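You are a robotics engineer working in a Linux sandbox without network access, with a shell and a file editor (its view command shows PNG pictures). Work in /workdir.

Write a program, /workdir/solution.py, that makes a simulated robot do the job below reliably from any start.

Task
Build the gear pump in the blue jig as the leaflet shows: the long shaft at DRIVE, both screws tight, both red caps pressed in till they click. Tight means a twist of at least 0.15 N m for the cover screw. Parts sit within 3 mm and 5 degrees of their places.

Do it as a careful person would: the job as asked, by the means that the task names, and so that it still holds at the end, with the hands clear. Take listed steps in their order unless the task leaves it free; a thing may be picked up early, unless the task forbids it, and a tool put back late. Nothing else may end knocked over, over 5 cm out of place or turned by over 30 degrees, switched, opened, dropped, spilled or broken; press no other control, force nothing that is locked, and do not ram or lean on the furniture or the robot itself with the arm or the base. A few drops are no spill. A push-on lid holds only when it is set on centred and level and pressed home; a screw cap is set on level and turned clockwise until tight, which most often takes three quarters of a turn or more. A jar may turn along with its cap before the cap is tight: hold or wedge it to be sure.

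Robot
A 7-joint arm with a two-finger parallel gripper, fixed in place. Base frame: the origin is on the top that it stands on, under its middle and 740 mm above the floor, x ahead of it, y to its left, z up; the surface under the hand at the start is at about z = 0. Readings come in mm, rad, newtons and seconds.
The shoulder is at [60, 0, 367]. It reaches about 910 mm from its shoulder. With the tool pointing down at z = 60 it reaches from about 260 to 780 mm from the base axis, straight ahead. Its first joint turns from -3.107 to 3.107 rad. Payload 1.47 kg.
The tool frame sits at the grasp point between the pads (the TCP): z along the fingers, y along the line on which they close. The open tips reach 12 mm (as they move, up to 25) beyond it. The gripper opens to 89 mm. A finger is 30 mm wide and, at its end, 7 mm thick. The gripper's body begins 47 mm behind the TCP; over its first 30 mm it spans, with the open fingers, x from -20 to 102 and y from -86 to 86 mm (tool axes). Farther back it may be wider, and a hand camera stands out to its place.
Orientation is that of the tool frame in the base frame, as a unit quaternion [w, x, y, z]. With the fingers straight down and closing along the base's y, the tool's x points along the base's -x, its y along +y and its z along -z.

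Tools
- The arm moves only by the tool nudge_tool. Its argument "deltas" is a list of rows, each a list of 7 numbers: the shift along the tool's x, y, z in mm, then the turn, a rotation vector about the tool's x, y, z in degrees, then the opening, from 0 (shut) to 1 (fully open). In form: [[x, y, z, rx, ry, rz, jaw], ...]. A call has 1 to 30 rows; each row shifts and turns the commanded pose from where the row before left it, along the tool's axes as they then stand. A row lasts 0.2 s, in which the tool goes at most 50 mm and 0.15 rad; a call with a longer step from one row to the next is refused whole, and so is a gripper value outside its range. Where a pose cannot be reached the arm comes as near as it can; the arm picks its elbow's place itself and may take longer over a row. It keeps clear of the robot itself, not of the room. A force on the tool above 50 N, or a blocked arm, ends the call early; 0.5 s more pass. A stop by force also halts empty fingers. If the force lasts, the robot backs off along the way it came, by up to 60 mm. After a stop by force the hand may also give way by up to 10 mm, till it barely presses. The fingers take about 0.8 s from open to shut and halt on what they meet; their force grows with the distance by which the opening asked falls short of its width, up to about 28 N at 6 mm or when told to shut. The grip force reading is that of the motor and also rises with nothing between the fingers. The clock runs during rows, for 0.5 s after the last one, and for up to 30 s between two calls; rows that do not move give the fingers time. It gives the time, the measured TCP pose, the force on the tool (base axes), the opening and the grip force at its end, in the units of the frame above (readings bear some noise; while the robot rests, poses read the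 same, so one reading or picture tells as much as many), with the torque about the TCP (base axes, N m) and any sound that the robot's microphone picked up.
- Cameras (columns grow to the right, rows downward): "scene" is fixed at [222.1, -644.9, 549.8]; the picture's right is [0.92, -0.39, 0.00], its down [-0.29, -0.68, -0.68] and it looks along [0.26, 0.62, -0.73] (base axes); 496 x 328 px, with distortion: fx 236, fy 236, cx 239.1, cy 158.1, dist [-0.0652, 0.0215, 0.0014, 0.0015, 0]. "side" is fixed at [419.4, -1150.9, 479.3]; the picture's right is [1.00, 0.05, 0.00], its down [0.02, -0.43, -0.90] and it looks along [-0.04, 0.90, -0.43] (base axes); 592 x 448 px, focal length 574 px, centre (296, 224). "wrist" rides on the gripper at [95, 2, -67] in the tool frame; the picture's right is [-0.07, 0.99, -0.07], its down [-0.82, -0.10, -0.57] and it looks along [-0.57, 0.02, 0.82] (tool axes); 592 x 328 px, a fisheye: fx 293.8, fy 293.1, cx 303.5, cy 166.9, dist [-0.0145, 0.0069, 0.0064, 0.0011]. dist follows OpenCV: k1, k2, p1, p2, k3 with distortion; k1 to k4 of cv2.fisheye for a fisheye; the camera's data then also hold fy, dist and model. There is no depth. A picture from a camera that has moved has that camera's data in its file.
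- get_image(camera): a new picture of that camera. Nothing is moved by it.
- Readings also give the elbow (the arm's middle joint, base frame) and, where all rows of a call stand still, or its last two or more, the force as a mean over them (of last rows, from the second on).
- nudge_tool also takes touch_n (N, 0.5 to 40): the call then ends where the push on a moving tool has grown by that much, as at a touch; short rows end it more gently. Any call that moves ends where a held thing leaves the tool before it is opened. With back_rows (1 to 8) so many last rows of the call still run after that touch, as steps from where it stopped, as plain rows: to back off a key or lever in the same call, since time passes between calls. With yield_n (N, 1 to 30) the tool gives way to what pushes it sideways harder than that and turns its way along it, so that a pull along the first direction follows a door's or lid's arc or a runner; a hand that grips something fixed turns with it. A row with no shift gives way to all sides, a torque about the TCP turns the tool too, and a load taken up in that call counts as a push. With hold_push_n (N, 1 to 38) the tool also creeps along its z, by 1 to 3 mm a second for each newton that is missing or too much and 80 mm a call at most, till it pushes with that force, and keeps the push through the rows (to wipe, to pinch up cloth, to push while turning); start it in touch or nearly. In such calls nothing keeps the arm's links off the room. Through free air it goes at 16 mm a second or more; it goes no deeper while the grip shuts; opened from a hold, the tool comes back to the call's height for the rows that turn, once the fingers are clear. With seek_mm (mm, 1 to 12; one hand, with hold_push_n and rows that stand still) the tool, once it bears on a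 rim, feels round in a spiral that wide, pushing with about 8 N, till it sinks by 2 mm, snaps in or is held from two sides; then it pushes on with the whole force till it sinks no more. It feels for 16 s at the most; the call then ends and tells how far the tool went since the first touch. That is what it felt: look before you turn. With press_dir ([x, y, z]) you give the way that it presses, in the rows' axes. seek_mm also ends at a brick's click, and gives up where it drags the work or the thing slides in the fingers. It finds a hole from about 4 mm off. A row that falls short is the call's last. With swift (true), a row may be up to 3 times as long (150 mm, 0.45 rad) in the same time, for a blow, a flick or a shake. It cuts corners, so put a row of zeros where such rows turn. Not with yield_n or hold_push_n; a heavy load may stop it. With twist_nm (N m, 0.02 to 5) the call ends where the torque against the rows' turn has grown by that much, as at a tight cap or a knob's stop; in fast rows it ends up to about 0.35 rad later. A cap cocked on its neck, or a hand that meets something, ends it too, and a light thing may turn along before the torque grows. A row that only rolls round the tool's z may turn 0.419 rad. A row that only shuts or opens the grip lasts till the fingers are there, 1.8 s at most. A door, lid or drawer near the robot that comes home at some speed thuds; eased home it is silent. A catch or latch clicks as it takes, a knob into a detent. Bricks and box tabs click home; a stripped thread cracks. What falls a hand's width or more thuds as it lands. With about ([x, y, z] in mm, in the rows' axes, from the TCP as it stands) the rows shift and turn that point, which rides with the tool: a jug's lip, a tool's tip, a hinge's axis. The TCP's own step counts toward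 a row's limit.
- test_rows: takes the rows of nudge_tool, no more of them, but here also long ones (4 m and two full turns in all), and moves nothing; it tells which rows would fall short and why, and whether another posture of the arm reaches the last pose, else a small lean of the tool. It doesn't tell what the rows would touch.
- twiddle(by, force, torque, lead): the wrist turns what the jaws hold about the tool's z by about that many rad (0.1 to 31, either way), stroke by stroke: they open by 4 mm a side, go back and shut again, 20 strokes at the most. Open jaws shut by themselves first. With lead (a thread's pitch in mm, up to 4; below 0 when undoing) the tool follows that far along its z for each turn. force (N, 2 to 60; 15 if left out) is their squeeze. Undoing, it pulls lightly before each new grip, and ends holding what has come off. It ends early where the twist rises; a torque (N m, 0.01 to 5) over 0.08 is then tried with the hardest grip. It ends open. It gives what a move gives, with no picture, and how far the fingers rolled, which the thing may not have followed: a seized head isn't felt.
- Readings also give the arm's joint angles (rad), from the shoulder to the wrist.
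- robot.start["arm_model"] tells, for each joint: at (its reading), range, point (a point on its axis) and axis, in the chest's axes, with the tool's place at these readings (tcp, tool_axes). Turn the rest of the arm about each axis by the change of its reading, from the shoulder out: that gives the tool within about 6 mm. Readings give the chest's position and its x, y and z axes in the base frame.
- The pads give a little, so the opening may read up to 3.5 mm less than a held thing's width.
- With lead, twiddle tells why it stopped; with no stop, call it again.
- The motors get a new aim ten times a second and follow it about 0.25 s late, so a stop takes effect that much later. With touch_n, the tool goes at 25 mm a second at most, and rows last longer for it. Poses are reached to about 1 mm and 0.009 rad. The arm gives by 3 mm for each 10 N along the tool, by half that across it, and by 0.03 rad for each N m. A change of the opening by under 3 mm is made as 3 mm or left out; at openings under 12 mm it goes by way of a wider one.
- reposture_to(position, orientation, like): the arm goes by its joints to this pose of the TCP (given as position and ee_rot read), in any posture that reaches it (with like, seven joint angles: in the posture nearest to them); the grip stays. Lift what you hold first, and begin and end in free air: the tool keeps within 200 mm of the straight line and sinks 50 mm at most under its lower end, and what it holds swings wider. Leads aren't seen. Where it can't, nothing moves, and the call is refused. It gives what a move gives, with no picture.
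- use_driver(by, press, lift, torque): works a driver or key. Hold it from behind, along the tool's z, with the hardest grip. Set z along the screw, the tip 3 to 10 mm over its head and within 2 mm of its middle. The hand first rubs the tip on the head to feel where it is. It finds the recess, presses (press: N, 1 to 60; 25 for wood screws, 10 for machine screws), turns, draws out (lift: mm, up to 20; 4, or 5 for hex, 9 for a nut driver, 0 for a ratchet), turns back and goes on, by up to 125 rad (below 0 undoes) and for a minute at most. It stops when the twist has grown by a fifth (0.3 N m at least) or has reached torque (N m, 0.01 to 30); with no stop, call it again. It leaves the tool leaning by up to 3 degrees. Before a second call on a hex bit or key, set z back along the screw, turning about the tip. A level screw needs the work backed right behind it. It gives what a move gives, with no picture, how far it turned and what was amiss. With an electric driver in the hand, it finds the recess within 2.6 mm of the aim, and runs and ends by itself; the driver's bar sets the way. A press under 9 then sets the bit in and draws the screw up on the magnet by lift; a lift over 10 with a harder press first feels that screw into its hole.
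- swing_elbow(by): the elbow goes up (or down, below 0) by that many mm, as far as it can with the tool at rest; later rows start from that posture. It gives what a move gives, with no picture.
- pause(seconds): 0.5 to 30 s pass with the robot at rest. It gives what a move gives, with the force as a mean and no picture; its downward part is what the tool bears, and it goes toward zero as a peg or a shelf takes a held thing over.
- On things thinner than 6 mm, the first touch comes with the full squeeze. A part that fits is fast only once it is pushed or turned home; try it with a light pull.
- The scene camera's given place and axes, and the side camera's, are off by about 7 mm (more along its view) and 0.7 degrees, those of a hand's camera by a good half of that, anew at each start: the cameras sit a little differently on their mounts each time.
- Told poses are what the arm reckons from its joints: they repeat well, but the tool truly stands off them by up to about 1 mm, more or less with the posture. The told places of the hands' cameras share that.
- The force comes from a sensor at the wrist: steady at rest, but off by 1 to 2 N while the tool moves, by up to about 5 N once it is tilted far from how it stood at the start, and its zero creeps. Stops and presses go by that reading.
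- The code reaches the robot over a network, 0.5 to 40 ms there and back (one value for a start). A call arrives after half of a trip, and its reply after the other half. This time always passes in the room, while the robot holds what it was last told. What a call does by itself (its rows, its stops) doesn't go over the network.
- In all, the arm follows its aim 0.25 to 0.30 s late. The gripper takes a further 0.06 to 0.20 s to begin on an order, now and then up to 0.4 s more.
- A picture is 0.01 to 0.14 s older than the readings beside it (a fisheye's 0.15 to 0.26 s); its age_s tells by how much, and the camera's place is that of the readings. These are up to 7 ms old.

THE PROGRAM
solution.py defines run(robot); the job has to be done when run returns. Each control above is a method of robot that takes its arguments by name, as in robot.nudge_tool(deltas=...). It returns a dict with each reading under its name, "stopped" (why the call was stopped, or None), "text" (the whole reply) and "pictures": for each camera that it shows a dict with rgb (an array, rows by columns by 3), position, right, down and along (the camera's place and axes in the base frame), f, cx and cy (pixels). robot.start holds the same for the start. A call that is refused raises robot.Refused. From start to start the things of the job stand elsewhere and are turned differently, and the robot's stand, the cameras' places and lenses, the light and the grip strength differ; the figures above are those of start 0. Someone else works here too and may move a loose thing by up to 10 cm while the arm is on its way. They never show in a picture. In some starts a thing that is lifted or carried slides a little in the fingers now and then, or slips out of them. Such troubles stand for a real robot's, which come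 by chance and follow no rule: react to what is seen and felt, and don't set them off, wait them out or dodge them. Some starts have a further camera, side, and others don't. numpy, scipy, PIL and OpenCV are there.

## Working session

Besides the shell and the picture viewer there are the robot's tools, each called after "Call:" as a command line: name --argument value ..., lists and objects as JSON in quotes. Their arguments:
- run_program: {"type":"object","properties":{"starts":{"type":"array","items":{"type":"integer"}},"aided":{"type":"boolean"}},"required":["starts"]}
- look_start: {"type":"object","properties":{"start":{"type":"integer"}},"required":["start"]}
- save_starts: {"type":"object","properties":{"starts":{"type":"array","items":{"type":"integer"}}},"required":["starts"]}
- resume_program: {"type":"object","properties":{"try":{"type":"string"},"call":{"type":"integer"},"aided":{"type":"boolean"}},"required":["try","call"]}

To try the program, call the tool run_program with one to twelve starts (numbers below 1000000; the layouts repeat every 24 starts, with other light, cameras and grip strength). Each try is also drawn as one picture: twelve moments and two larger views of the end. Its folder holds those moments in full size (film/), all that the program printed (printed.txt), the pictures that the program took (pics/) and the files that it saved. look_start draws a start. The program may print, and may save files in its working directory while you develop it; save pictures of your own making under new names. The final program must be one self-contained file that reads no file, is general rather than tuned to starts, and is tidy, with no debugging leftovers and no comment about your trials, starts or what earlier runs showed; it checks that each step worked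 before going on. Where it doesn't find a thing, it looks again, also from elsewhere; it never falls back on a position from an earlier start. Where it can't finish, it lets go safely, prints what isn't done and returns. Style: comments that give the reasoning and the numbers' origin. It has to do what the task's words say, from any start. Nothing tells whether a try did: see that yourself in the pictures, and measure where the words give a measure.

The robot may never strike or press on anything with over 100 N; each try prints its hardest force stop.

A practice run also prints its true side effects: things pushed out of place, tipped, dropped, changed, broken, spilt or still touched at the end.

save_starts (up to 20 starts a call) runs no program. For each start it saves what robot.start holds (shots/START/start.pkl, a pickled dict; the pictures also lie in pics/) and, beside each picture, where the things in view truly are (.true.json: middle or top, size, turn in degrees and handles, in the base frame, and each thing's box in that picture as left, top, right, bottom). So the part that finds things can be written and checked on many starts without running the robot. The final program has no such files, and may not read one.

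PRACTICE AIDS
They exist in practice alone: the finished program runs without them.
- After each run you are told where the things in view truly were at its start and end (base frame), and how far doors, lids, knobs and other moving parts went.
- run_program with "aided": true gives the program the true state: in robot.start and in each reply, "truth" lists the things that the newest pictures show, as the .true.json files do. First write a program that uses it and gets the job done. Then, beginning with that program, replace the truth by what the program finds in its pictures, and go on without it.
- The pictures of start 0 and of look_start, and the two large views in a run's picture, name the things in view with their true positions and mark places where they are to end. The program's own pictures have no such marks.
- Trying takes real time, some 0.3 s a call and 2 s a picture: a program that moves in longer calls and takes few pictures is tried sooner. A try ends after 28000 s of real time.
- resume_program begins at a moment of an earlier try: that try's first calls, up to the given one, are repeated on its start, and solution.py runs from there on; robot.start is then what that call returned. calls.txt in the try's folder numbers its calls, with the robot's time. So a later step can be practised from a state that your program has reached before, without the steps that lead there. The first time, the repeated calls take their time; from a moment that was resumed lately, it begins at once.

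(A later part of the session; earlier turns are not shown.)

View /workdir/v/a.png

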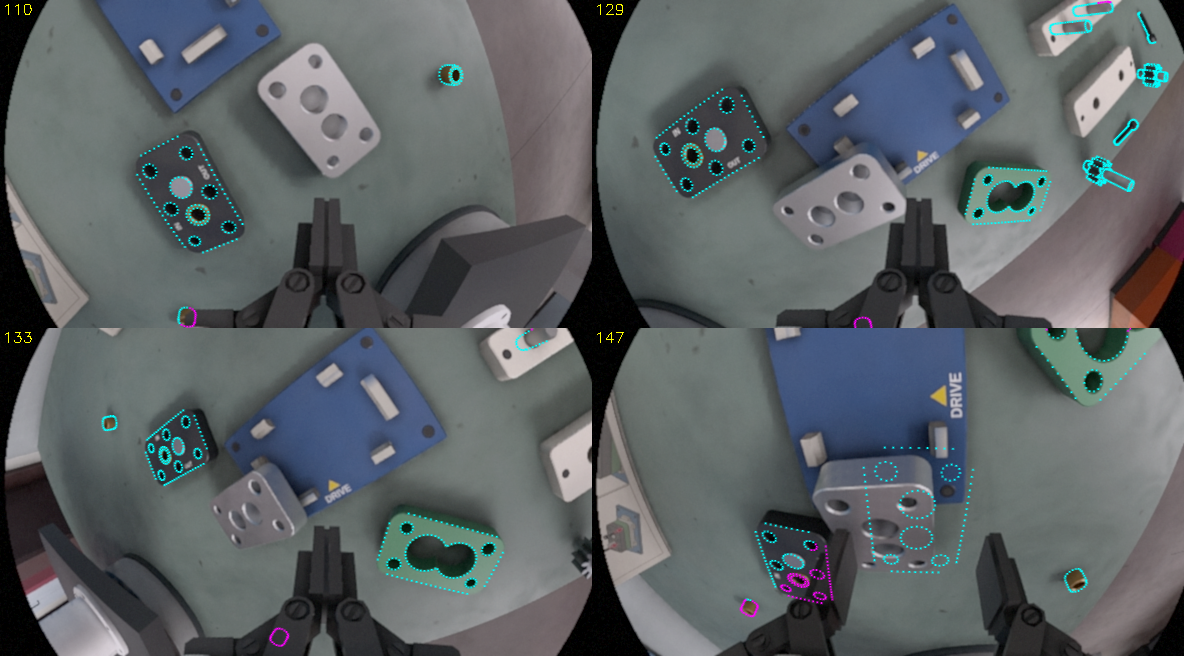

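```bash
cd /workdir && ls && wc -l src/*.py && cat src/09_hand.py
```

```text
__pycache__
ba0.py
base0.py
bg
build.py
crop.py
dev
ds.py
e1.py
e2.py
e3.py
e4.py
e5.py
e6.py
ed.py
ev
exp0.py
fitc.py
kin0.py
lg
main.py
mont.py
mount0.npy
par
pics
rl.py
runs
rv.py
shots
solution.py
src
start0
t1.py
t10.py
t11.py
t12.py
t13.py
t14.py
t15.py
t16.py
t17.py
t18.py
t19.py
t2.py
t20.py
t21.py
t22.py
t23.py
t24.py
t25.py
t26.py
t27.py
t28.py
t29.py
t3.py
t30.py
t31.py
t32.py
t33.py
t34.py
t35.py
t36.py
t37.py
t38.py
t39.py
t4.py
t40.py
t41.py
t42.py
t43.py
t44.py
t45.py
t46.py
t47.py
t48.py
t49.py
t5.py
t50.py
t6.py
t7.py
t8.py
t9.py
tools.py
tr.py
tv
v
   152 src/01_geometry.py
   191 src/02_parts.py
   377 src/03_robot.py
   266 src/04_camera.py
   165 src/05_search.py
   171 src/06_bench.py
   256 src/07_looking.py
   314 src/08_grips.py
   432 src/09_hand.py
   228 src/10_job.py
  2552 total
# ---------------------------------------------------------------------------------------------
# Handling one part
# ---------------------------------------------------------------------------------------------

def pecks(kind):
    """Where else to try when a part does not go in: along the pads, across them, and a turn.

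    Chamfers take up about 1 mm. Only along the pads can a part have slid far.
    """
    def along(*distances):
        return [(side * x, 0, 0) for x in distances for side in (1, -1)]

    near = [(x, y, 0) for x, y, _ in circle(0, 0, 0, 1.2, 6)[[0, 3, 1, 4, 2, 5]]]
    far = [(x, y, 0) for x, y, _ in circle(0, 0, 0, 2.4, 8)[[0, 4, 2, 6, 1, 5, 3, 7]]]
    if kind is IDLER_GEAR:
        return [(0, 0, Gear.period / 2)] + near + [(0, 0, Gear.period / 4), (0, 0, -Gear.period / 4)] + along(2.4)
    return near + [(0, 0, 1.8), (0, 0, -1.8)] * isinstance(kind, Slab) + far + along(3.8)


class Hand:
    """Takes a part, and puts it into a hole or down again."""

    def __init__(self, arm, eye):
        self.arm, self.eye = arm, eye
        self.part, self.move = None, None
        self.driver = None      # while the key is held by its handle

    def hover(self, tool, opening, least):
        """Goes to above the tool's pose, to where nothing is near but at least by so much."""
        arm, room = self.arm, self.eye.bench.room(self.part)
        above = raised(tool, max(least, Arm.MARGIN - arm.headroom(room, tool, opening)))
        arm.travel(room, above, 0 if self.part else opening, like=arm.posture_for(room, tool, Arm.LIFT))
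        return above

    def way_out(self, tool, opening, others=np.zeros((0, 3))):
        """A lift and a level shift, mostly none, that bring the hand and the other points out from under the stand's plate."""
        room, stand, hand = self.eye.bench.room(), HeightMap(-100, STAND), self.arm.outline(tool, opening)
        points = np.vstack([hand, others])
        points = points[points[:, 2] < STAND_PLATE[0, 2]]
        if not len(points) or stand.headroom(points, 3) > 0:
            return 25, np.eye(4)

        def clearance(way):
            poses = raised(between(np.eye(4), way[1], 20), way[0])
            return min(0, room.above(place(poses, hand), 1.6, OVERHANG - 4).min())

        asides = [shift(*end) for distance in range(10, 160, 10) for end in circle(0, 0, 0, distance, 24)]
        return max(((lift, aside) for aside in asides if stand.headroom(place(aside, points), 1.5 * Arm.MARGIN) > 0
                    for lift in (25, 6)), key=clearance)

    def approach(self, tool, opening, lift, aside):
        """Brings the empty hand to just above the pose, along the way out."""
        above = self.hover(aside @ tool, opening, 25)
        if point(aside).any():
            above = raised(tool, lift)
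            self.arm.move(aside @ above, above, step=10)
        self.arm.settle(above)

    def withdraw(self, tool, lift, aside):
        lifted = raised(self.arm.pose, max(0, tool[2, 3] + lift - self.arm.height))
        self.arm.move(lifted, aside @ lifted, step=7)

    def take(self, part, move):
        tool = move.pose @ move.grip
        depth = part.seen.floor - move.pose[2, 3]       # in its hole, if it stands in one
        lift, aside = self.way_out(tool, move.opening, place(move.pose, part.kind.skin))
        self.approach(tool, move.opening, lift, aside)
        try:
            if depth < 0:
                self.check_still_there(part)
            grip = self.grasp(part, move)
            self.part, part.seen = part, None
            self.driver = Driver(self.arm, grip) if part.kind is KEY and depth > 0 else None
            self.hold(move._replace(grip=grip))
        finally:
            self.withdraw(tool, max(lift, depth + 8), aside)

    def grasp(self, part, move):
        """Lowers the open fingers round the part and shuts them. Returns the grip as it has come out."""
        arm, bench, tool = self.arm, self.eye.bench, move.pose @ move.grip
        # Where the tips must all but touch the bench top, they feel for it first.
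        gap = place(tool, finger_points(move.opening))[:, 2].min() - bench.top[2, 3]
        if gap < 2.5:
            touched = arm.feel(raised(tool, -gap - 2.5), step=4)
            blocked = arm.height > tool[2, 3] - gap + 2
            if not blocked:
                arm.move(raised(arm.pose, gap if touched else gap + 1))
        else:
            blocked = arm.feel(tool, step=5) and arm.height > tool[2, 3] + 1.5
        if blocked:
            arm.snags.append(tool)
            raise Setback("the fingers met something on their way down")
        grip = inverse(raised(move.pose, (arm.height - tool[2, 3]) * (gap < 2.5))) @ arm.pose
        arm.jaws(0)
        width = arm.width
        if not move.width - 3.5 < width < move.width + 1.5:     # the pads give by up to 3.5 mm
            arm.jaws(move.opening)
            arm.snags.append(tool)
            if width < 1:
                bench.misses.append(part.seen)
            raise Setback(f"the jaws shut to {width:.1f} mm instead of {move.width:.1f}")
        return grip

    def rake(self, part, start, stop):
        """Shoves the part along the bench with the shut fingers."""
        arm = self.arm
        way_out = self.way_out(start, 0)
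        self.approach(start, 0, *way_out)
        arm.feel(raised(start, -3.5), step=4)
        if arm.height - start[2, 3] > max(1, part.seen.middle[2] - part.seen.spot[2, 3] - 3):     # it would pass over the part
            arm.snags.append(start)
            self.withdraw(start, *way_out)
            raise Setback("the fingers met something on their way down")
        arm.move(raised(arm.pose, 1.5))
        arm.feel(raised(stop, arm.height - stop[2, 3]), step=4, force=6)
        part.seen, part.where = None, part.where + 0.7 * (point(stop) - point(start))
        self.withdraw(arm.pose, *self.way_out(arm.pose, 0))

    def hold(self, move):
        self.move = move
        self.arm.load = place(inverse(move.grip), self.part.kind.skin)

    def check_still_there(self, part):
        """A last look from just above the grip. It is a poor angle, so it is not heeded twice in a row."""
        view, seen = self.eye.picture(), part.seen
        hidden = self.eye.bench.room(part).hides(seen.middle + circle(0, 0, 0, 4, 6), view.eye).any()
        again = Sighting([view.tinted(part.kind.material)], part.kind, seen.spot, seen.tilt)
        gone = again.quality < 0.25 or np.linalg.norm(again.middle - seen.middle) > 3
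        part.doubted = gone and not part.doubted and not hidden
        if part.doubted:
            raise Setback("it does not seem to be where it was")

    def check_grip(self, view):
        """Follows the part if it has sunk in the fingers.

        One picture tells its height less well than the way it was taken does, so only a clearly
        better fit counts, and only beyond the 2.5 mm by which the picture may misjudge it.
        """
        kind, tool = self.part.kind, self.arm.pose
        view, pose = view.tinted(kind.material), tool @ inverse(self.move.grip)
        eye = point(inverse(pose), *view.eye)
        edges = kind.edges(eye, held=True)
        sunk, aside = combinations(np.arange(-1, 16, 0.5), np.arange(-1.5, 2, 0.5))
        pixels, normals = view.trace(shift(*tool[:2, 1, None] * aside, -sunk) @ pose, edges)
        lengths = apparent_lengths(edges, eye) * view.shows(pixels)
        scores = (lengths * view.support(pixels, normals)).sum(1) / (lengths.sum(1) + 5)
        if scores.max() > scores[sunk <= 2.5].max() + 0.2:
            self.hold(self.move._replace(grip=inverse(raised(pose, -sunk[scores.argmax()])) @ tool))

    def insert(self):
        """Brings the part over its seat, lowers it in by touch and lets go. Returns its pose in the pump."""
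        arm, bench, step = self.arm, self.eye.bench, self.move.step
        seat = inverse(bench.frame_of(step.kind)) @ self.move.goal
        depth = step.mouth - seat[2, 3]
        self.hover(self.move.goal @ self.move.grip, self.move.width, depth + 10)
        view = self.eye.picture()
        self.check_grip(view)
        if not isinstance(step.kind, (Slab, Key)):
            for points in step.kind.obstacles(arm.pose @ inverse(self.move.grip)):
                view.cover(points, 3)
            bench.find_pump([view])
        self.lower(raised(bench.frame_of(step.kind) @ seat, self.move.short), depth - self.move.short, step)
        self.let_go()
        return raised(seat, -step.proud)

    def lower(self, goal, depth, step):
        """Lowers the part by that depth to the goal. Wherever it hangs, it is tried a little to the side."""
        arm, grip = self.arm, self.move.grip
        floor, pads = (goal @ grip)[2, 3], spin("z", heading_of(goal @ grip))
        above = raised(goal @ grip, depth + 3)
        arm.move(raised(above, max(0, arm.height - above[2, 3])), step=15)
        if not arm.feel(above, step=5):
            arm.settle(above)
        aim, least, tries = goal, np.inf, None
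        while True:
            # A stop comes 0.25 s late. Where the part may catch it creeps, or it would be knocked askew in the fingers.
            end, force = -1.0 if self.move.short == 0 else 0, min(step.push, 4)
            if not arm.feel(raised(aim @ grip, max(end, arm.height - floor - 6)), step=1, force=force):
                arm.feel(raised(aim @ grip, end), step=3, force=force)
            left = arm.press(step.push, floor + 0.5) - floor
            if np.linalg.norm((point(arm.pose) - point(aim @ grip))[:2]) > 4:
                arm.move(raised(arm.pose, depth - left + 8), step=7)
                raise Setback("it has keeled over between the fingers")
            if left < step.slack:
                return
            if left < least - 3:        # it got past one catch; the search begins anew at the next
                goal, least, tries = aim, left, iter(pecks(step.kind))
            x, y, turn = next(tries, (None,) * 3)
            if x is None:
                arm.move(raised(arm.pose, depth - left + 8), step=7)
                raise Setback(f"it hangs {left:.1f} mm above its seat")
            aim = shift(*point(pads, x, y)) @ goal @ spin("z", turn)
            arm.move(raised(arm.pose, 2.5), raised(aim @ grip, arm.height - floor + 2.5))

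    def lay_down(self):
        """Sets the part on the bench by touch and lets go."""
        arm, move = self.arm, self.move
        self.hover(move.goal @ move.grip, move.width, 15)
        self.check_grip(self.eye.picture())
        tool = move.goal @ self.move.grip
        arm.move(raised(tool, 10), step=15)
        if not arm.feel(raised(tool, -8), step=2, force=2.5):
            raise Setback("the bench top was not felt under the part")
        self.let_go()

    def let_go(self):
        self.part.where = point(self.arm.pose @ inverse(self.move.grip), z=self.part.kind.length / 2)
        self.arm.jaws(self.move.width + RELEASE * (3 if self.part.kind is KEY else 1))     # the key will lean
        self.part = None
        self.arm.move(raised(self.arm.pose, 45), step=12)

    def drive(self, head):
        """Tightens the screw whose head's top is at that point, with the key that is held."""
        pump, move = self.eye.bench.pump, self.move
        first, angle = Planner(self.arm, self.eye.bench.room(self.part)).stroke(head, move.grip, move.width)
        self.hover(shift(*head) @ spin("z", first) @ move.grip, move.width, 20 - self.driver.tip[2])
        self.driver.aim(head, pump @ spin("z", 180 * (point(inverse(pump), *head)[0] < 0)) @ shift(46, 0, 52), angle)
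        self.driver.tighten()

    def stow_key(self):
        """Back into its holder, with the hand as it was when it took the key."""
        move = self.move
        self.hover(move.pose @ move.grip, move.width, 66 - self.driver.tip[2])
        self.driver.aim(point(self.eye.bench.jig, 310, 75, 40), self.eye.bench.jig @ shift(282, 63, 40) @ spin("z", 180), 0)
        self.driver.stow(46)
        self.let_go()


class Driver:
    """Works with the key, which is held by its handle.

    use_driver needs the key in line with the fingers, but the holder is mostly out of an upright
    hand's reach. So the hand swings round the key instead. The key may sink and swing between the
    pads, and its handle hides its tip from the camera, so where the tip is has to be felt.
    """
    LEAD = 1.25         # M8
    SOCKET = 4.7        # its depth, as felt with the key
    PRESS = 4
    TIGHT = 0.3         # N m: twice what the task asks, and half of what pries the jaws open
    CLEAR = 9           # the tip's height over a hole between two tries

    def __init__(self, arm, grip):
        self.arm, self.grip = arm, grip
        self.tip = np.zeros(3)      # where the key's tip really is, in the frame that the key had when it was taken

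    def aim(self, mouth, edge, angle):
        """Begins work on a hole, with the key above it.

        The edge is a frame on the rim of a flat top nearby, its x pointing out; the angle is a stroke's.
        """
        self.mouth, self.edge, self.angle = mouth.copy(), edge, angle
        self.first = self.yaw = heading_of(self.key)
        self.tare()
        self.guess = np.zeros(3)    # how far aside the next try goes
        self.misses = 0
        self.felt = []              # the key's frames while its tip sat in the socket

    def tare(self):
        """Notes what the wrist reads in free air; its zero is off by up to 0.1 N m."""
        self.idle_force, self.idle_torque = self.arm.force, self.arm.torque

    @property
    def key(self):
        return self.arm.pose @ inverse(self.grip)

    @property
    def depth(self):
        return self.mouth[2] - point(self.key, *self.tip)[2]

    @property
    def engaged(self):
        return abs(self.depth - self.SOCKET) < 2.2

    @property
    def twist(self):
        """The torque about the screw's axis."""
        arm = self.arm
        return (arm.torque - self.idle_torque + np.cross(point(arm.pose) - self.mouth, arm.force) / 1000)[2]

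    def tool(self, yaw, lift):
        return raised(shift(*self.mouth), lift) @ spin("z", yaw) @ shift(*-self.tip - self.guess) @ self.grip

    def tighten(self):
        """Strokes, a sixth of a turn at a time, till the screw is tight. It takes about four turns."""
        sixths = 0
        while sixths < 40:
            # The handle starts 16 mm above the pads' end, and 13 mm at the tip is a lean of 7 degrees.
            if self.tip[2] < -8 or abs(self.tip[1]) > 13:
                raise Setback("the key has slid in the fingers and is taken anew")
            self.set_down()
            for count in range(self.angle // 60):
                # Within a sixth of a turn the flats line up and the tip drops in, if it is over the socket.
                stopped = self.turn(60, twist_nm=self.TIGHT / 2)
                if self.engaged:
                    sixths += 1
                    self.learn()
                    if stopped or self.twist > self.TIGHT / 2:
                        if self.pull_tight():
                            return self.lift_off()
                        break
                elif count or not 0.8 < self.depth < self.SOCKET:       # a tip that has just caught gets one more sixth
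                    break
            depth, engaged = self.depth, self.engaged
            self.lift_off()
            if not engaged:
                self.search(depth)
        raise Setback("the screw does not come tight")

    def stow(self, depth):
        """Puts the key into a plain hole of that depth."""
        arm = self.arm
        self.set_down()
        while self.depth < 5:
            reached = self.depth
            self.rise()
            self.search(reached)
            self.set_down()
        # With the handle brought over the hole, the key swings back upright about its tip.
        self.tip[1] = 0
        arm.move(self.tool(self.yaw, -self.depth), step=3)
        arm.feel(self.tool(self.yaw, -depth - 1), step=4, force=4)
        arm.press(8, self.tool(self.yaw, 3 - depth)[2, 3])

    def search(self, depth):
        """The tip got only to that depth. Chooses where to try next; a tip that was not on the rim is felt anew."""
        self.felt.clear()
        self.misses += 1
        if self.misses > 16:
            raise Setback("the key does not find its hole")
        if self.misses % 8 == 1 or not -1.2 < depth < self.SOCKET:
            self.guess, self.guesses = np.zeros(3), itertools.cycle(pecks(KEY)[self.misses // 8 * 6:])
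            self.feel_tip()
        else:
            along, across, _ = next(self.guesses)
            self.guess = np.array([across, along, 0])

    def feel_tip(self):
        """Touches the flat top with the tip, and then its flank. That tells how far the key has sunk and swung."""
        def tool(out, up):
            return shift(*point(self.edge, out, 0, up) - self.mouth) @ self.tool(self.yaw, 0)

        def tip():
            return point(inverse(self.edge) @ self.key, *self.tip)

        arm, middle = self.arm, self.first - self.angle / 2
        self.swing(middle + wrap(heading_of(self.edge) + 90 - middle, 180))
        high = tip()[2]
        arm.move(tool(-12, high), step=15)
        if not arm.feel(tool(-12, -5), step=3):
            raise Setback("the key's tip was not felt")
        self.tip[2] -= tip()[2]
        arm.move(tool(-12, 8), tool(18, 8), step=15)
        arm.feel(tool(18, -3.5), step=3)
        # A sideways 3 N would swing the key, so the force is read at rest, where it is steady to 0.3 N.
        forces = []
        for out in np.arange(17, -12, -2):
            arm.run(arm.line(arm.pose, tool(out, -3.5), 4) + 3 * [arm.row()])
            forces.append(arm.force @ self.edge[:3, 0])
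            if forces[-1] > np.median(forces[:3]) + 0.9:
                self.tip[1] += (KEY.sections[0, 2] - tip()[0]) * (self.edge[:3, 0] @ self.key[:3, 1])
                break
        arm.move(tool(8, -3.5), tool(8, high), step=8)

    def swing(self, yaw):
        """Swings round above the hole."""
        arm = self.arm
        poses = self.tool(np.linspace(self.yaw, yaw, int(abs(yaw - self.yaw) / 8) + 2), max(self.CLEAR, -self.depth))
        if arm.run(arm.line(arm.pose, poses[0], 10) + arm.rows_through(poses) + [arm.row()]):
            raise Setback(f"the hand was stopped with the key ({arm.stopped})")
        self.yaw = yaw

    def set_down(self):
        """Goes back to the stroke's start, and lowers the tip till it bears."""
        arm, above = self.arm, self.tool(self.first, self.CLEAR)
        self.swing(self.first)
        if self.depth > -self.CLEAR - 2 or not arm.feel(above, step=5):
            arm.settle(above)
            self.tare()
            arm.feel(self.tool(self.yaw, -2 * self.SOCKET))

    def turn(self, angle, **options):
        """Turns clockwise. On the way it gives in to side forces and makes up the push along the screw."""
        arm = self.arm
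        count = int(np.ceil(abs(angle) / 6))
        share = np.linspace(0, 1, count + 1)
        # The hand's tilt under load about doubles the sideways give at the key's tip.
        relief = arm.give((arm.force - [0, 0, self.PRESS]) * [1.5, 1.5, 1])[0]
        offsets = np.minimum(1, share * count / 2)[:, None] * relief if count > 1 else share[:, None] * relief
        poses = shift(*offsets.T) @ self.tool(self.yaw - share * angle, -share * angle / 360 * self.LEAD)
        stopped = arm.run(arm.rows_through(poses) + [arm.row()], **options)
        turned = wrap(self.yaw - heading_of(self.key))
        self.yaw -= turned
        if self.engaged:
            self.mouth[2] -= turned / 360 * self.LEAD
        return stopped

    def learn(self):
        """The tip stays in the socket as the hand swings round, which tells where each of them is."""
        self.tip, self.guess, self.misses = self.tip + self.guess, np.zeros(3), 0
        self.felt.append(self.key)
        rows = [np.c_[key[:2, :2], -np.eye(2), -key[:2, 3]] for key in self.felt]
        rows = np.vstack(rows + [0.3 * np.c_[np.eye(4), np.r_[self.tip[:2], self.mouth[:2]]]])      # in doubt both stay
        tip, mouth = np.linalg.lstsq(rows[:, :4], rows[:, 4], rcond=None)[0].reshape(2, 2)
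        self.edge = shift(*mouth - self.mouth[:2], 0) @ self.edge
        self.tip[:2], self.mouth[:2] = tip, mouth

    def pull_tight(self):
        """Steps of about 0.08 N m till the twist is enough. A stop by twist would slacken it unread."""
        for _ in range(7):
            if self.twist > self.TIGHT:
                break
            self.turn(6)
        return self.twist > self.TIGHT

    def lift_off(self):
        """Takes the twist off the key and draws it out.

        A key that still binds would lift the pump, so the first pull is no longer than the arm gives.
        """
        arm = self.arm
        for _ in range(20):
            if self.twist < self.TIGHT / 5:
                arm.move(raised(arm.pose, 7), step=4)
                if arm.force[2] > self.idle_force[2] - 4:
                    break
            self.turn(-2)
        self.rise()

    def rise(self):
        self.arm.move(raised(self.arm.pose, max(4, self.depth + self.CLEAR)), step=6)
```

```bash
cd /workdir && cat src/10_job.py
```

```text
# ---------------------------------------------------------------------------------------------
# The job
# ---------------------------------------------------------------------------------------------
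# In the pump's frame, which is the end plate's (for the key, in the jig's):
#   seat    where the part's frame ends up      mouth   the height at which its underside can first catch
#   proud   how far above the seat it stands when it has merely dropped in
#   push    the most force while it is held     slack   how far short of its depth it may be let go
#   spot    where the fingertips press it home  tamp    and with what force
Step = namedtuple("Step", "kind seat mouth proud push slack spot tamp")

BODY_STEPS = (
    [Step(END_PLATE, (0, 0, 0), 10, 0, 8, 3, (0, 0, 18), 8)]
    + [Step(BUSH, (x, 0, 4), 18, 0, 14, 2.5, (x, 0, 18), 42) for x in (DRIVE_X, -DRIVE_X)]
    + [Step(DOWEL, (x, y, 4), 18, 0, 20, 9, (x, y, 46), 44) for x, y in Slab.DOWEL_HOLES]
    + [Step(HOUSING, (0, 0, 18), 46, 0, 12, 3, (0, 19, 36), 12),
       Step(DRIVE_GEAR, (DRIVE_X, 0, 6), 36, 0, 8, 3, (DRIVE_X, 0, 73.6), 10),
       Step(IDLER_GEAR, (-DRIVE_X, 0, 6), 36, 0, 3.5, 3, (-DRIVE_X, 0, 47.6), 10),
       Step(COVER, (0, 0, 36), 73.6, 0, 14, 3, (-DRIVE_X, 0, 36 + BOSS_TOP), 15)])
SCREW_STEPS = [Step(SCREW, (x, y, 12), 52, 5, 3, 8, (x, y, 60), 0) for x, y in Slab.SCREW_HOLES]
# The port on the leaflet's side comes first: the hand has to reach it across the other one.
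CAP_STEPS = [Step(CAP, (x, y, 44), 52, 1.3, 4, 1.5, (x, y, 64), 42) for x, y in PORTS[::-1]]
STEPS = BODY_STEPS + SCREW_STEPS + CAP_STEPS
KEY_BACK = Step(KEY, (310, 75, -6), 40, 0, 6, 12, None, 0)


class Job:
    def __init__(self, robot):
        self.arm = Arm(robot)
        self.eye = Eye(self.arm)
        self.hand = Hand(self.arm, self.eye)
        self.placed = {}        # the part that has been put in for a step
        self.clicked = set()
        self.done = set()

    @property
    def bench(self):
        return self.eye.bench

    def persist(self, action, what, attempts=3):
        """Each new attempt comes at the work from another side."""
        for _, self.arm.favour in zip(range(attempts), itertools.cycle((0, 0, 50, -50, 100, -100))):
            try:
                return action()
            except Setback as trouble:
                print(f"{what}: {trouble}")
        raise CannotFinish(f"{what}: no success in {attempts} attempts")

    def build(self):
        self.persist(self.eye.set_up, "finding the jig and the parts")
        for step in STEPS:
            self.persist(lambda: self.fit(step), step.kind.name, 10)
            if step is SCREW_STEPS[-1]:
                self.persist(self.tighten_screws, "tightening the screws", 14)
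                self.persist(self.put_key_back, KEY.name, 6)

    def fit(self, step):
        """Gets a part into that step's seat. Returns how far it stands proud."""
        self.clear_hand()
        for _ in range(6):
            if step in self.placed:
                return self.secure(step)
            self.advance(self.eye.find(step.kind), step)
        raise Setback("it was moved again and again without coming to lie well")

    def advance(self, part, step):
        """One move that brings the part into its seat, or to where it is easier to take."""
        move = self.choose_move(part, step)
        if not move:
            return self.hand.rake(part, *Planner(self.arm, self.bench.room(part)).rake(part.seen, self.bench.top))
        self.hand.take(part, move)
        if not move.step:
            return self.hand.lay_down()
        seat = self.hand.insert()
        if move.step is step and step is not KEY_BACK:
            part.seat, self.placed[step] = seat, part

    def clear_hand(self):
        """After a setback: puts down what is still held, or notes where it was lost."""
        part, move = self.hand.part, self.hand.move
        if part and not len(self.arm.load):
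            part.where, self.hand.part = np.r_[self.arm.pose[:2, 3], self.bench.jig[2, 3]], None
        elif part and self.hand.driver:
            self.hand.stow_key()
        elif part:
            goals = self.resting_goals(part.kind, move.pose)
            placing = Planner(self.arm, self.bench.room()).placing(move.grip, move.width, goals)
            if not placing:
                raise Setback("there is nowhere to put the part down")
            self.hand.move = move._replace(goal=placing[0])
            self.hand.lay_down()

    def choose_move(self, part, step):
        """Straight into the pump if any grip allows it; else stood up, or laid where there is more room."""
        kind, pose = part.kind, part.seen.pose
        choices = [self.seat_goals(step)]
        planner = Planner(self.arm, self.bench.room(part))
        if tilt_of(pose) > 20 and step is CAP_STEPS[0]:
            # Level fingers may not get past the drive shaft. Stood in the other port, the cap can be taken from above.
            choices.append(self.seat_goals(CAP_STEPS[1]))
        if tilt_of(pose) > 20 and kind not in (SCREW, KEY):
            # The squat bush settles onto its end from up to 52 degrees.
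            tilts = (15, -15, 32, -32) if kind is BUSH else (0,)
            choices += [self.resting_goals(kind, spin("y", tilt)) for tilt in tilts]
        if tilt_of(pose) > 160:
            choices += [self.resting_goals(kind, spin("y", tilt)) for tilt in ((120, -120) if kind is CAP else (90, -90))]
        choices.append(self.resting_goals(kind, pose))
        return next(filter(None, (planner.move(part.seen, goals) for goals in choices)), None)

    def seat_goals(self, step):
        kind = step.kind
        yaws = np.arange(0, 360, kind.period if isinstance(kind, Slab) or kind is IDLER_GEAR else 10.0)
        if kind is IDLER_GEAR:
            # A tooth of one gear faces a gap of the other, and they turn opposite ways.
            drive = next(part for part in self.bench.parts if part.kind is DRIVE_GEAR)
            yaws = yaws + Gear.period / 2 - heading_of(drive.seat)
        costs = np.zeros(len(yaws))
        if kind is KEY:
            # Its handle goes back along the holder, as it was.
            costs = np.where(np.abs(wrap(yaws - 90, 180)) < 25, np.abs(wrap(yaws - 90, 180)) / 10, 10)
        poses = self.bench.frame_of(kind) @ raised(shift(*step.seat), step.proud) @ spin("z", yaws)
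        # It has to be in far enough to stand by itself.
        short = {BUSH: 8.6, DOWEL: 4, IDLER_GEAR: 3, SCREW: 20, CAP: 2.5, KEY: 10}.get(kind, 0)
        return Goals(poses, costs, short, step)

    def resting_goals(self, kind, pose):
        """Poses at free places on the bench, tilted like this one."""
        room, shoulder = self.bench.room(), self.arm.chain.shoulder
        rest = rigid((0, 0, 0), pose[:3, :3]) @ shift(0, 0, -kind.length / 2)
        rest = raised(rest, -place(rest, kind.skin)[:, 2].min())
        spots = list(Planner(self.arm, room).free_spots(self.bench.top))
        poses = np.concatenate([shift(*spot) @ spin("z", np.arange(0, 360, 15)) @ rest for spot in spots])
        # A lying part is handiest with its top pointing away from the shoulder, the cover turned as in the pump.
        inward = (poses[:, :2, 2] * unit((shoulder - point(poses))[:, :2])).sum(1)
        askew = np.abs(wrap(heading_of(poses) - heading_of(self.bench.pump))) * (kind is COVER)
        costs = np.repeat(np.arange(len(spots)), 24) / 2 + 2 * inward + np.maximum(0, askew - 90) / 30
        clear = room.headroom(place(poses, kind.skin), 12) > -1
        return Goals(poses[clear], costs[clear], 0.5, None)

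    def secure(self, step):
        """Presses the part home and makes sure that it is there. A screw only has to stand in its hole."""
        part = self.placed[step]
        proud = self.tamp(step)
        there = -2.5 < proud < step.mouth - step.seat[2] - 1
        if not self.eye.inspect(part) or not there:
            part.seat, part.where = None, point(self.bench.pump, *step.spot)
            del self.placed[step]
            raise Setback(f"it is not in its seat (felt {proud:+.1f} mm off its height)")
        if proud > 1.8 + step.proud * (step.kind is SCREW):
            raise Setback(f"it stands {proud:.1f} mm proud")
        if step.kind is CAP and step not in self.clicked and proud > 0.5:
            raise Setback("it has not clicked")
        if step.kind is not SCREW:
            self.done.add(step)
        return proud

    def tamp(self, step):
        """Presses on the part with the shut fingertips. Returns how far it then stands above its seat."""
        arm, bench = self.arm, self.bench
        tool = Planner(arm, bench.room(self.placed[step])).touch(point(bench.pump, *step.spot))
        above = self.hand.hover(tool, 0, 30 if step.kind is SCREW else 20)
        arm.sounds = ""
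        touched = arm.feel(raised(tool, -4), step=3)
        lowest = arm.height
        if touched and step.kind is CAP:
            lowest = arm.press(step.tamp, tool[2, 3] - 2, arm.heard_click)
            if arm.heard_click():
                self.clicked.add(step)
        elif touched and step.tamp:
            lowest = arm.press(step.tamp, tool[2, 3] + 0.2)
        arm.move(above)
        return lowest - tool[2, 3]

    def tighten_screws(self):
        steps = [step for step in SCREW_STEPS if step not in self.done]
        heights = [self.fit(step) for step in steps]
        heads = [point(self.bench.pump, *step.spot) + [0, 0, height] for step, height in zip(steps, heights)]
        self.put_key_back()
        key = self.bench.key
        # Along its handle the key keeps the lean that it has in its holder; across, the jaws right it.
        hole = self.bench.jig @ shift(*KEY_BACK.seat)
        upright = hole @ spin("z", heading_of(inverse(hole) @ key.seen.pose))
        pivot = (KEY_BACK.mouth - KEY_BACK.seat[2]) / 2
        lean = np.degrees((inverse(upright) @ key.seen.pose)[1, 3] / (Key.HANDLE - pivot))
        key.seen.pose = upright @ shift(0, 0, pivot) @ spin("x", -lean) @ shift(0, 0, -pivot)
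        move = Planner(self.arm, self.bench.room(key)).move(key.seen, self.seat_goals(KEY_BACK))
        if not move:
            raise Setback("the hand cannot get at the key")
        self.hand.take(key, move._replace(opening=40))
        for step, head in zip(steps, heads):
            self.hand.drive(head)
            self.done.add(step)
        self.hand.stow_key()
        # A screw that binds on its way down would feel tight, too.
        for step in steps:
            if self.tamp(step) > 1.5:
                self.done.remove(step)
                raise Setback("a screw's head is not down on the cover")

    def put_key_back(self):
        """Sees to it that the key stands in its holder."""
        self.clear_hand()
        for _ in range(4):
            key = self.eye.find(KEY)
            if key.seen.floor > -np.inf:
                return
            self.advance(key, KEY_BACK)
        raise Setback("the key does not go back into its holder")

    def retire(self):
        """Leaves the hand empty, open and well above the bench."""
        try:
            self.persist(self.clear_hand, "putting the part down", 2)
        except CannotFinish:
            self.arm.feel(raised(self.arm.pose, -self.arm.height), step=5)
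            self.hand.let_go()
        self.arm.move(raised(self.arm.pose, max(10, 200 - self.arm.height)))
        self.arm.jaws(60)


def run(robot):
    job = Job(robot)
    try:
        job.build()
        print("The pump is built.")
    except CannotFinish as trouble:
        left = [step.kind.name for step in STEPS if step not in job.done]
        print(f"Stopped: {trouble}. Not done: {', '.join(left)}.")
    job.retire()
```

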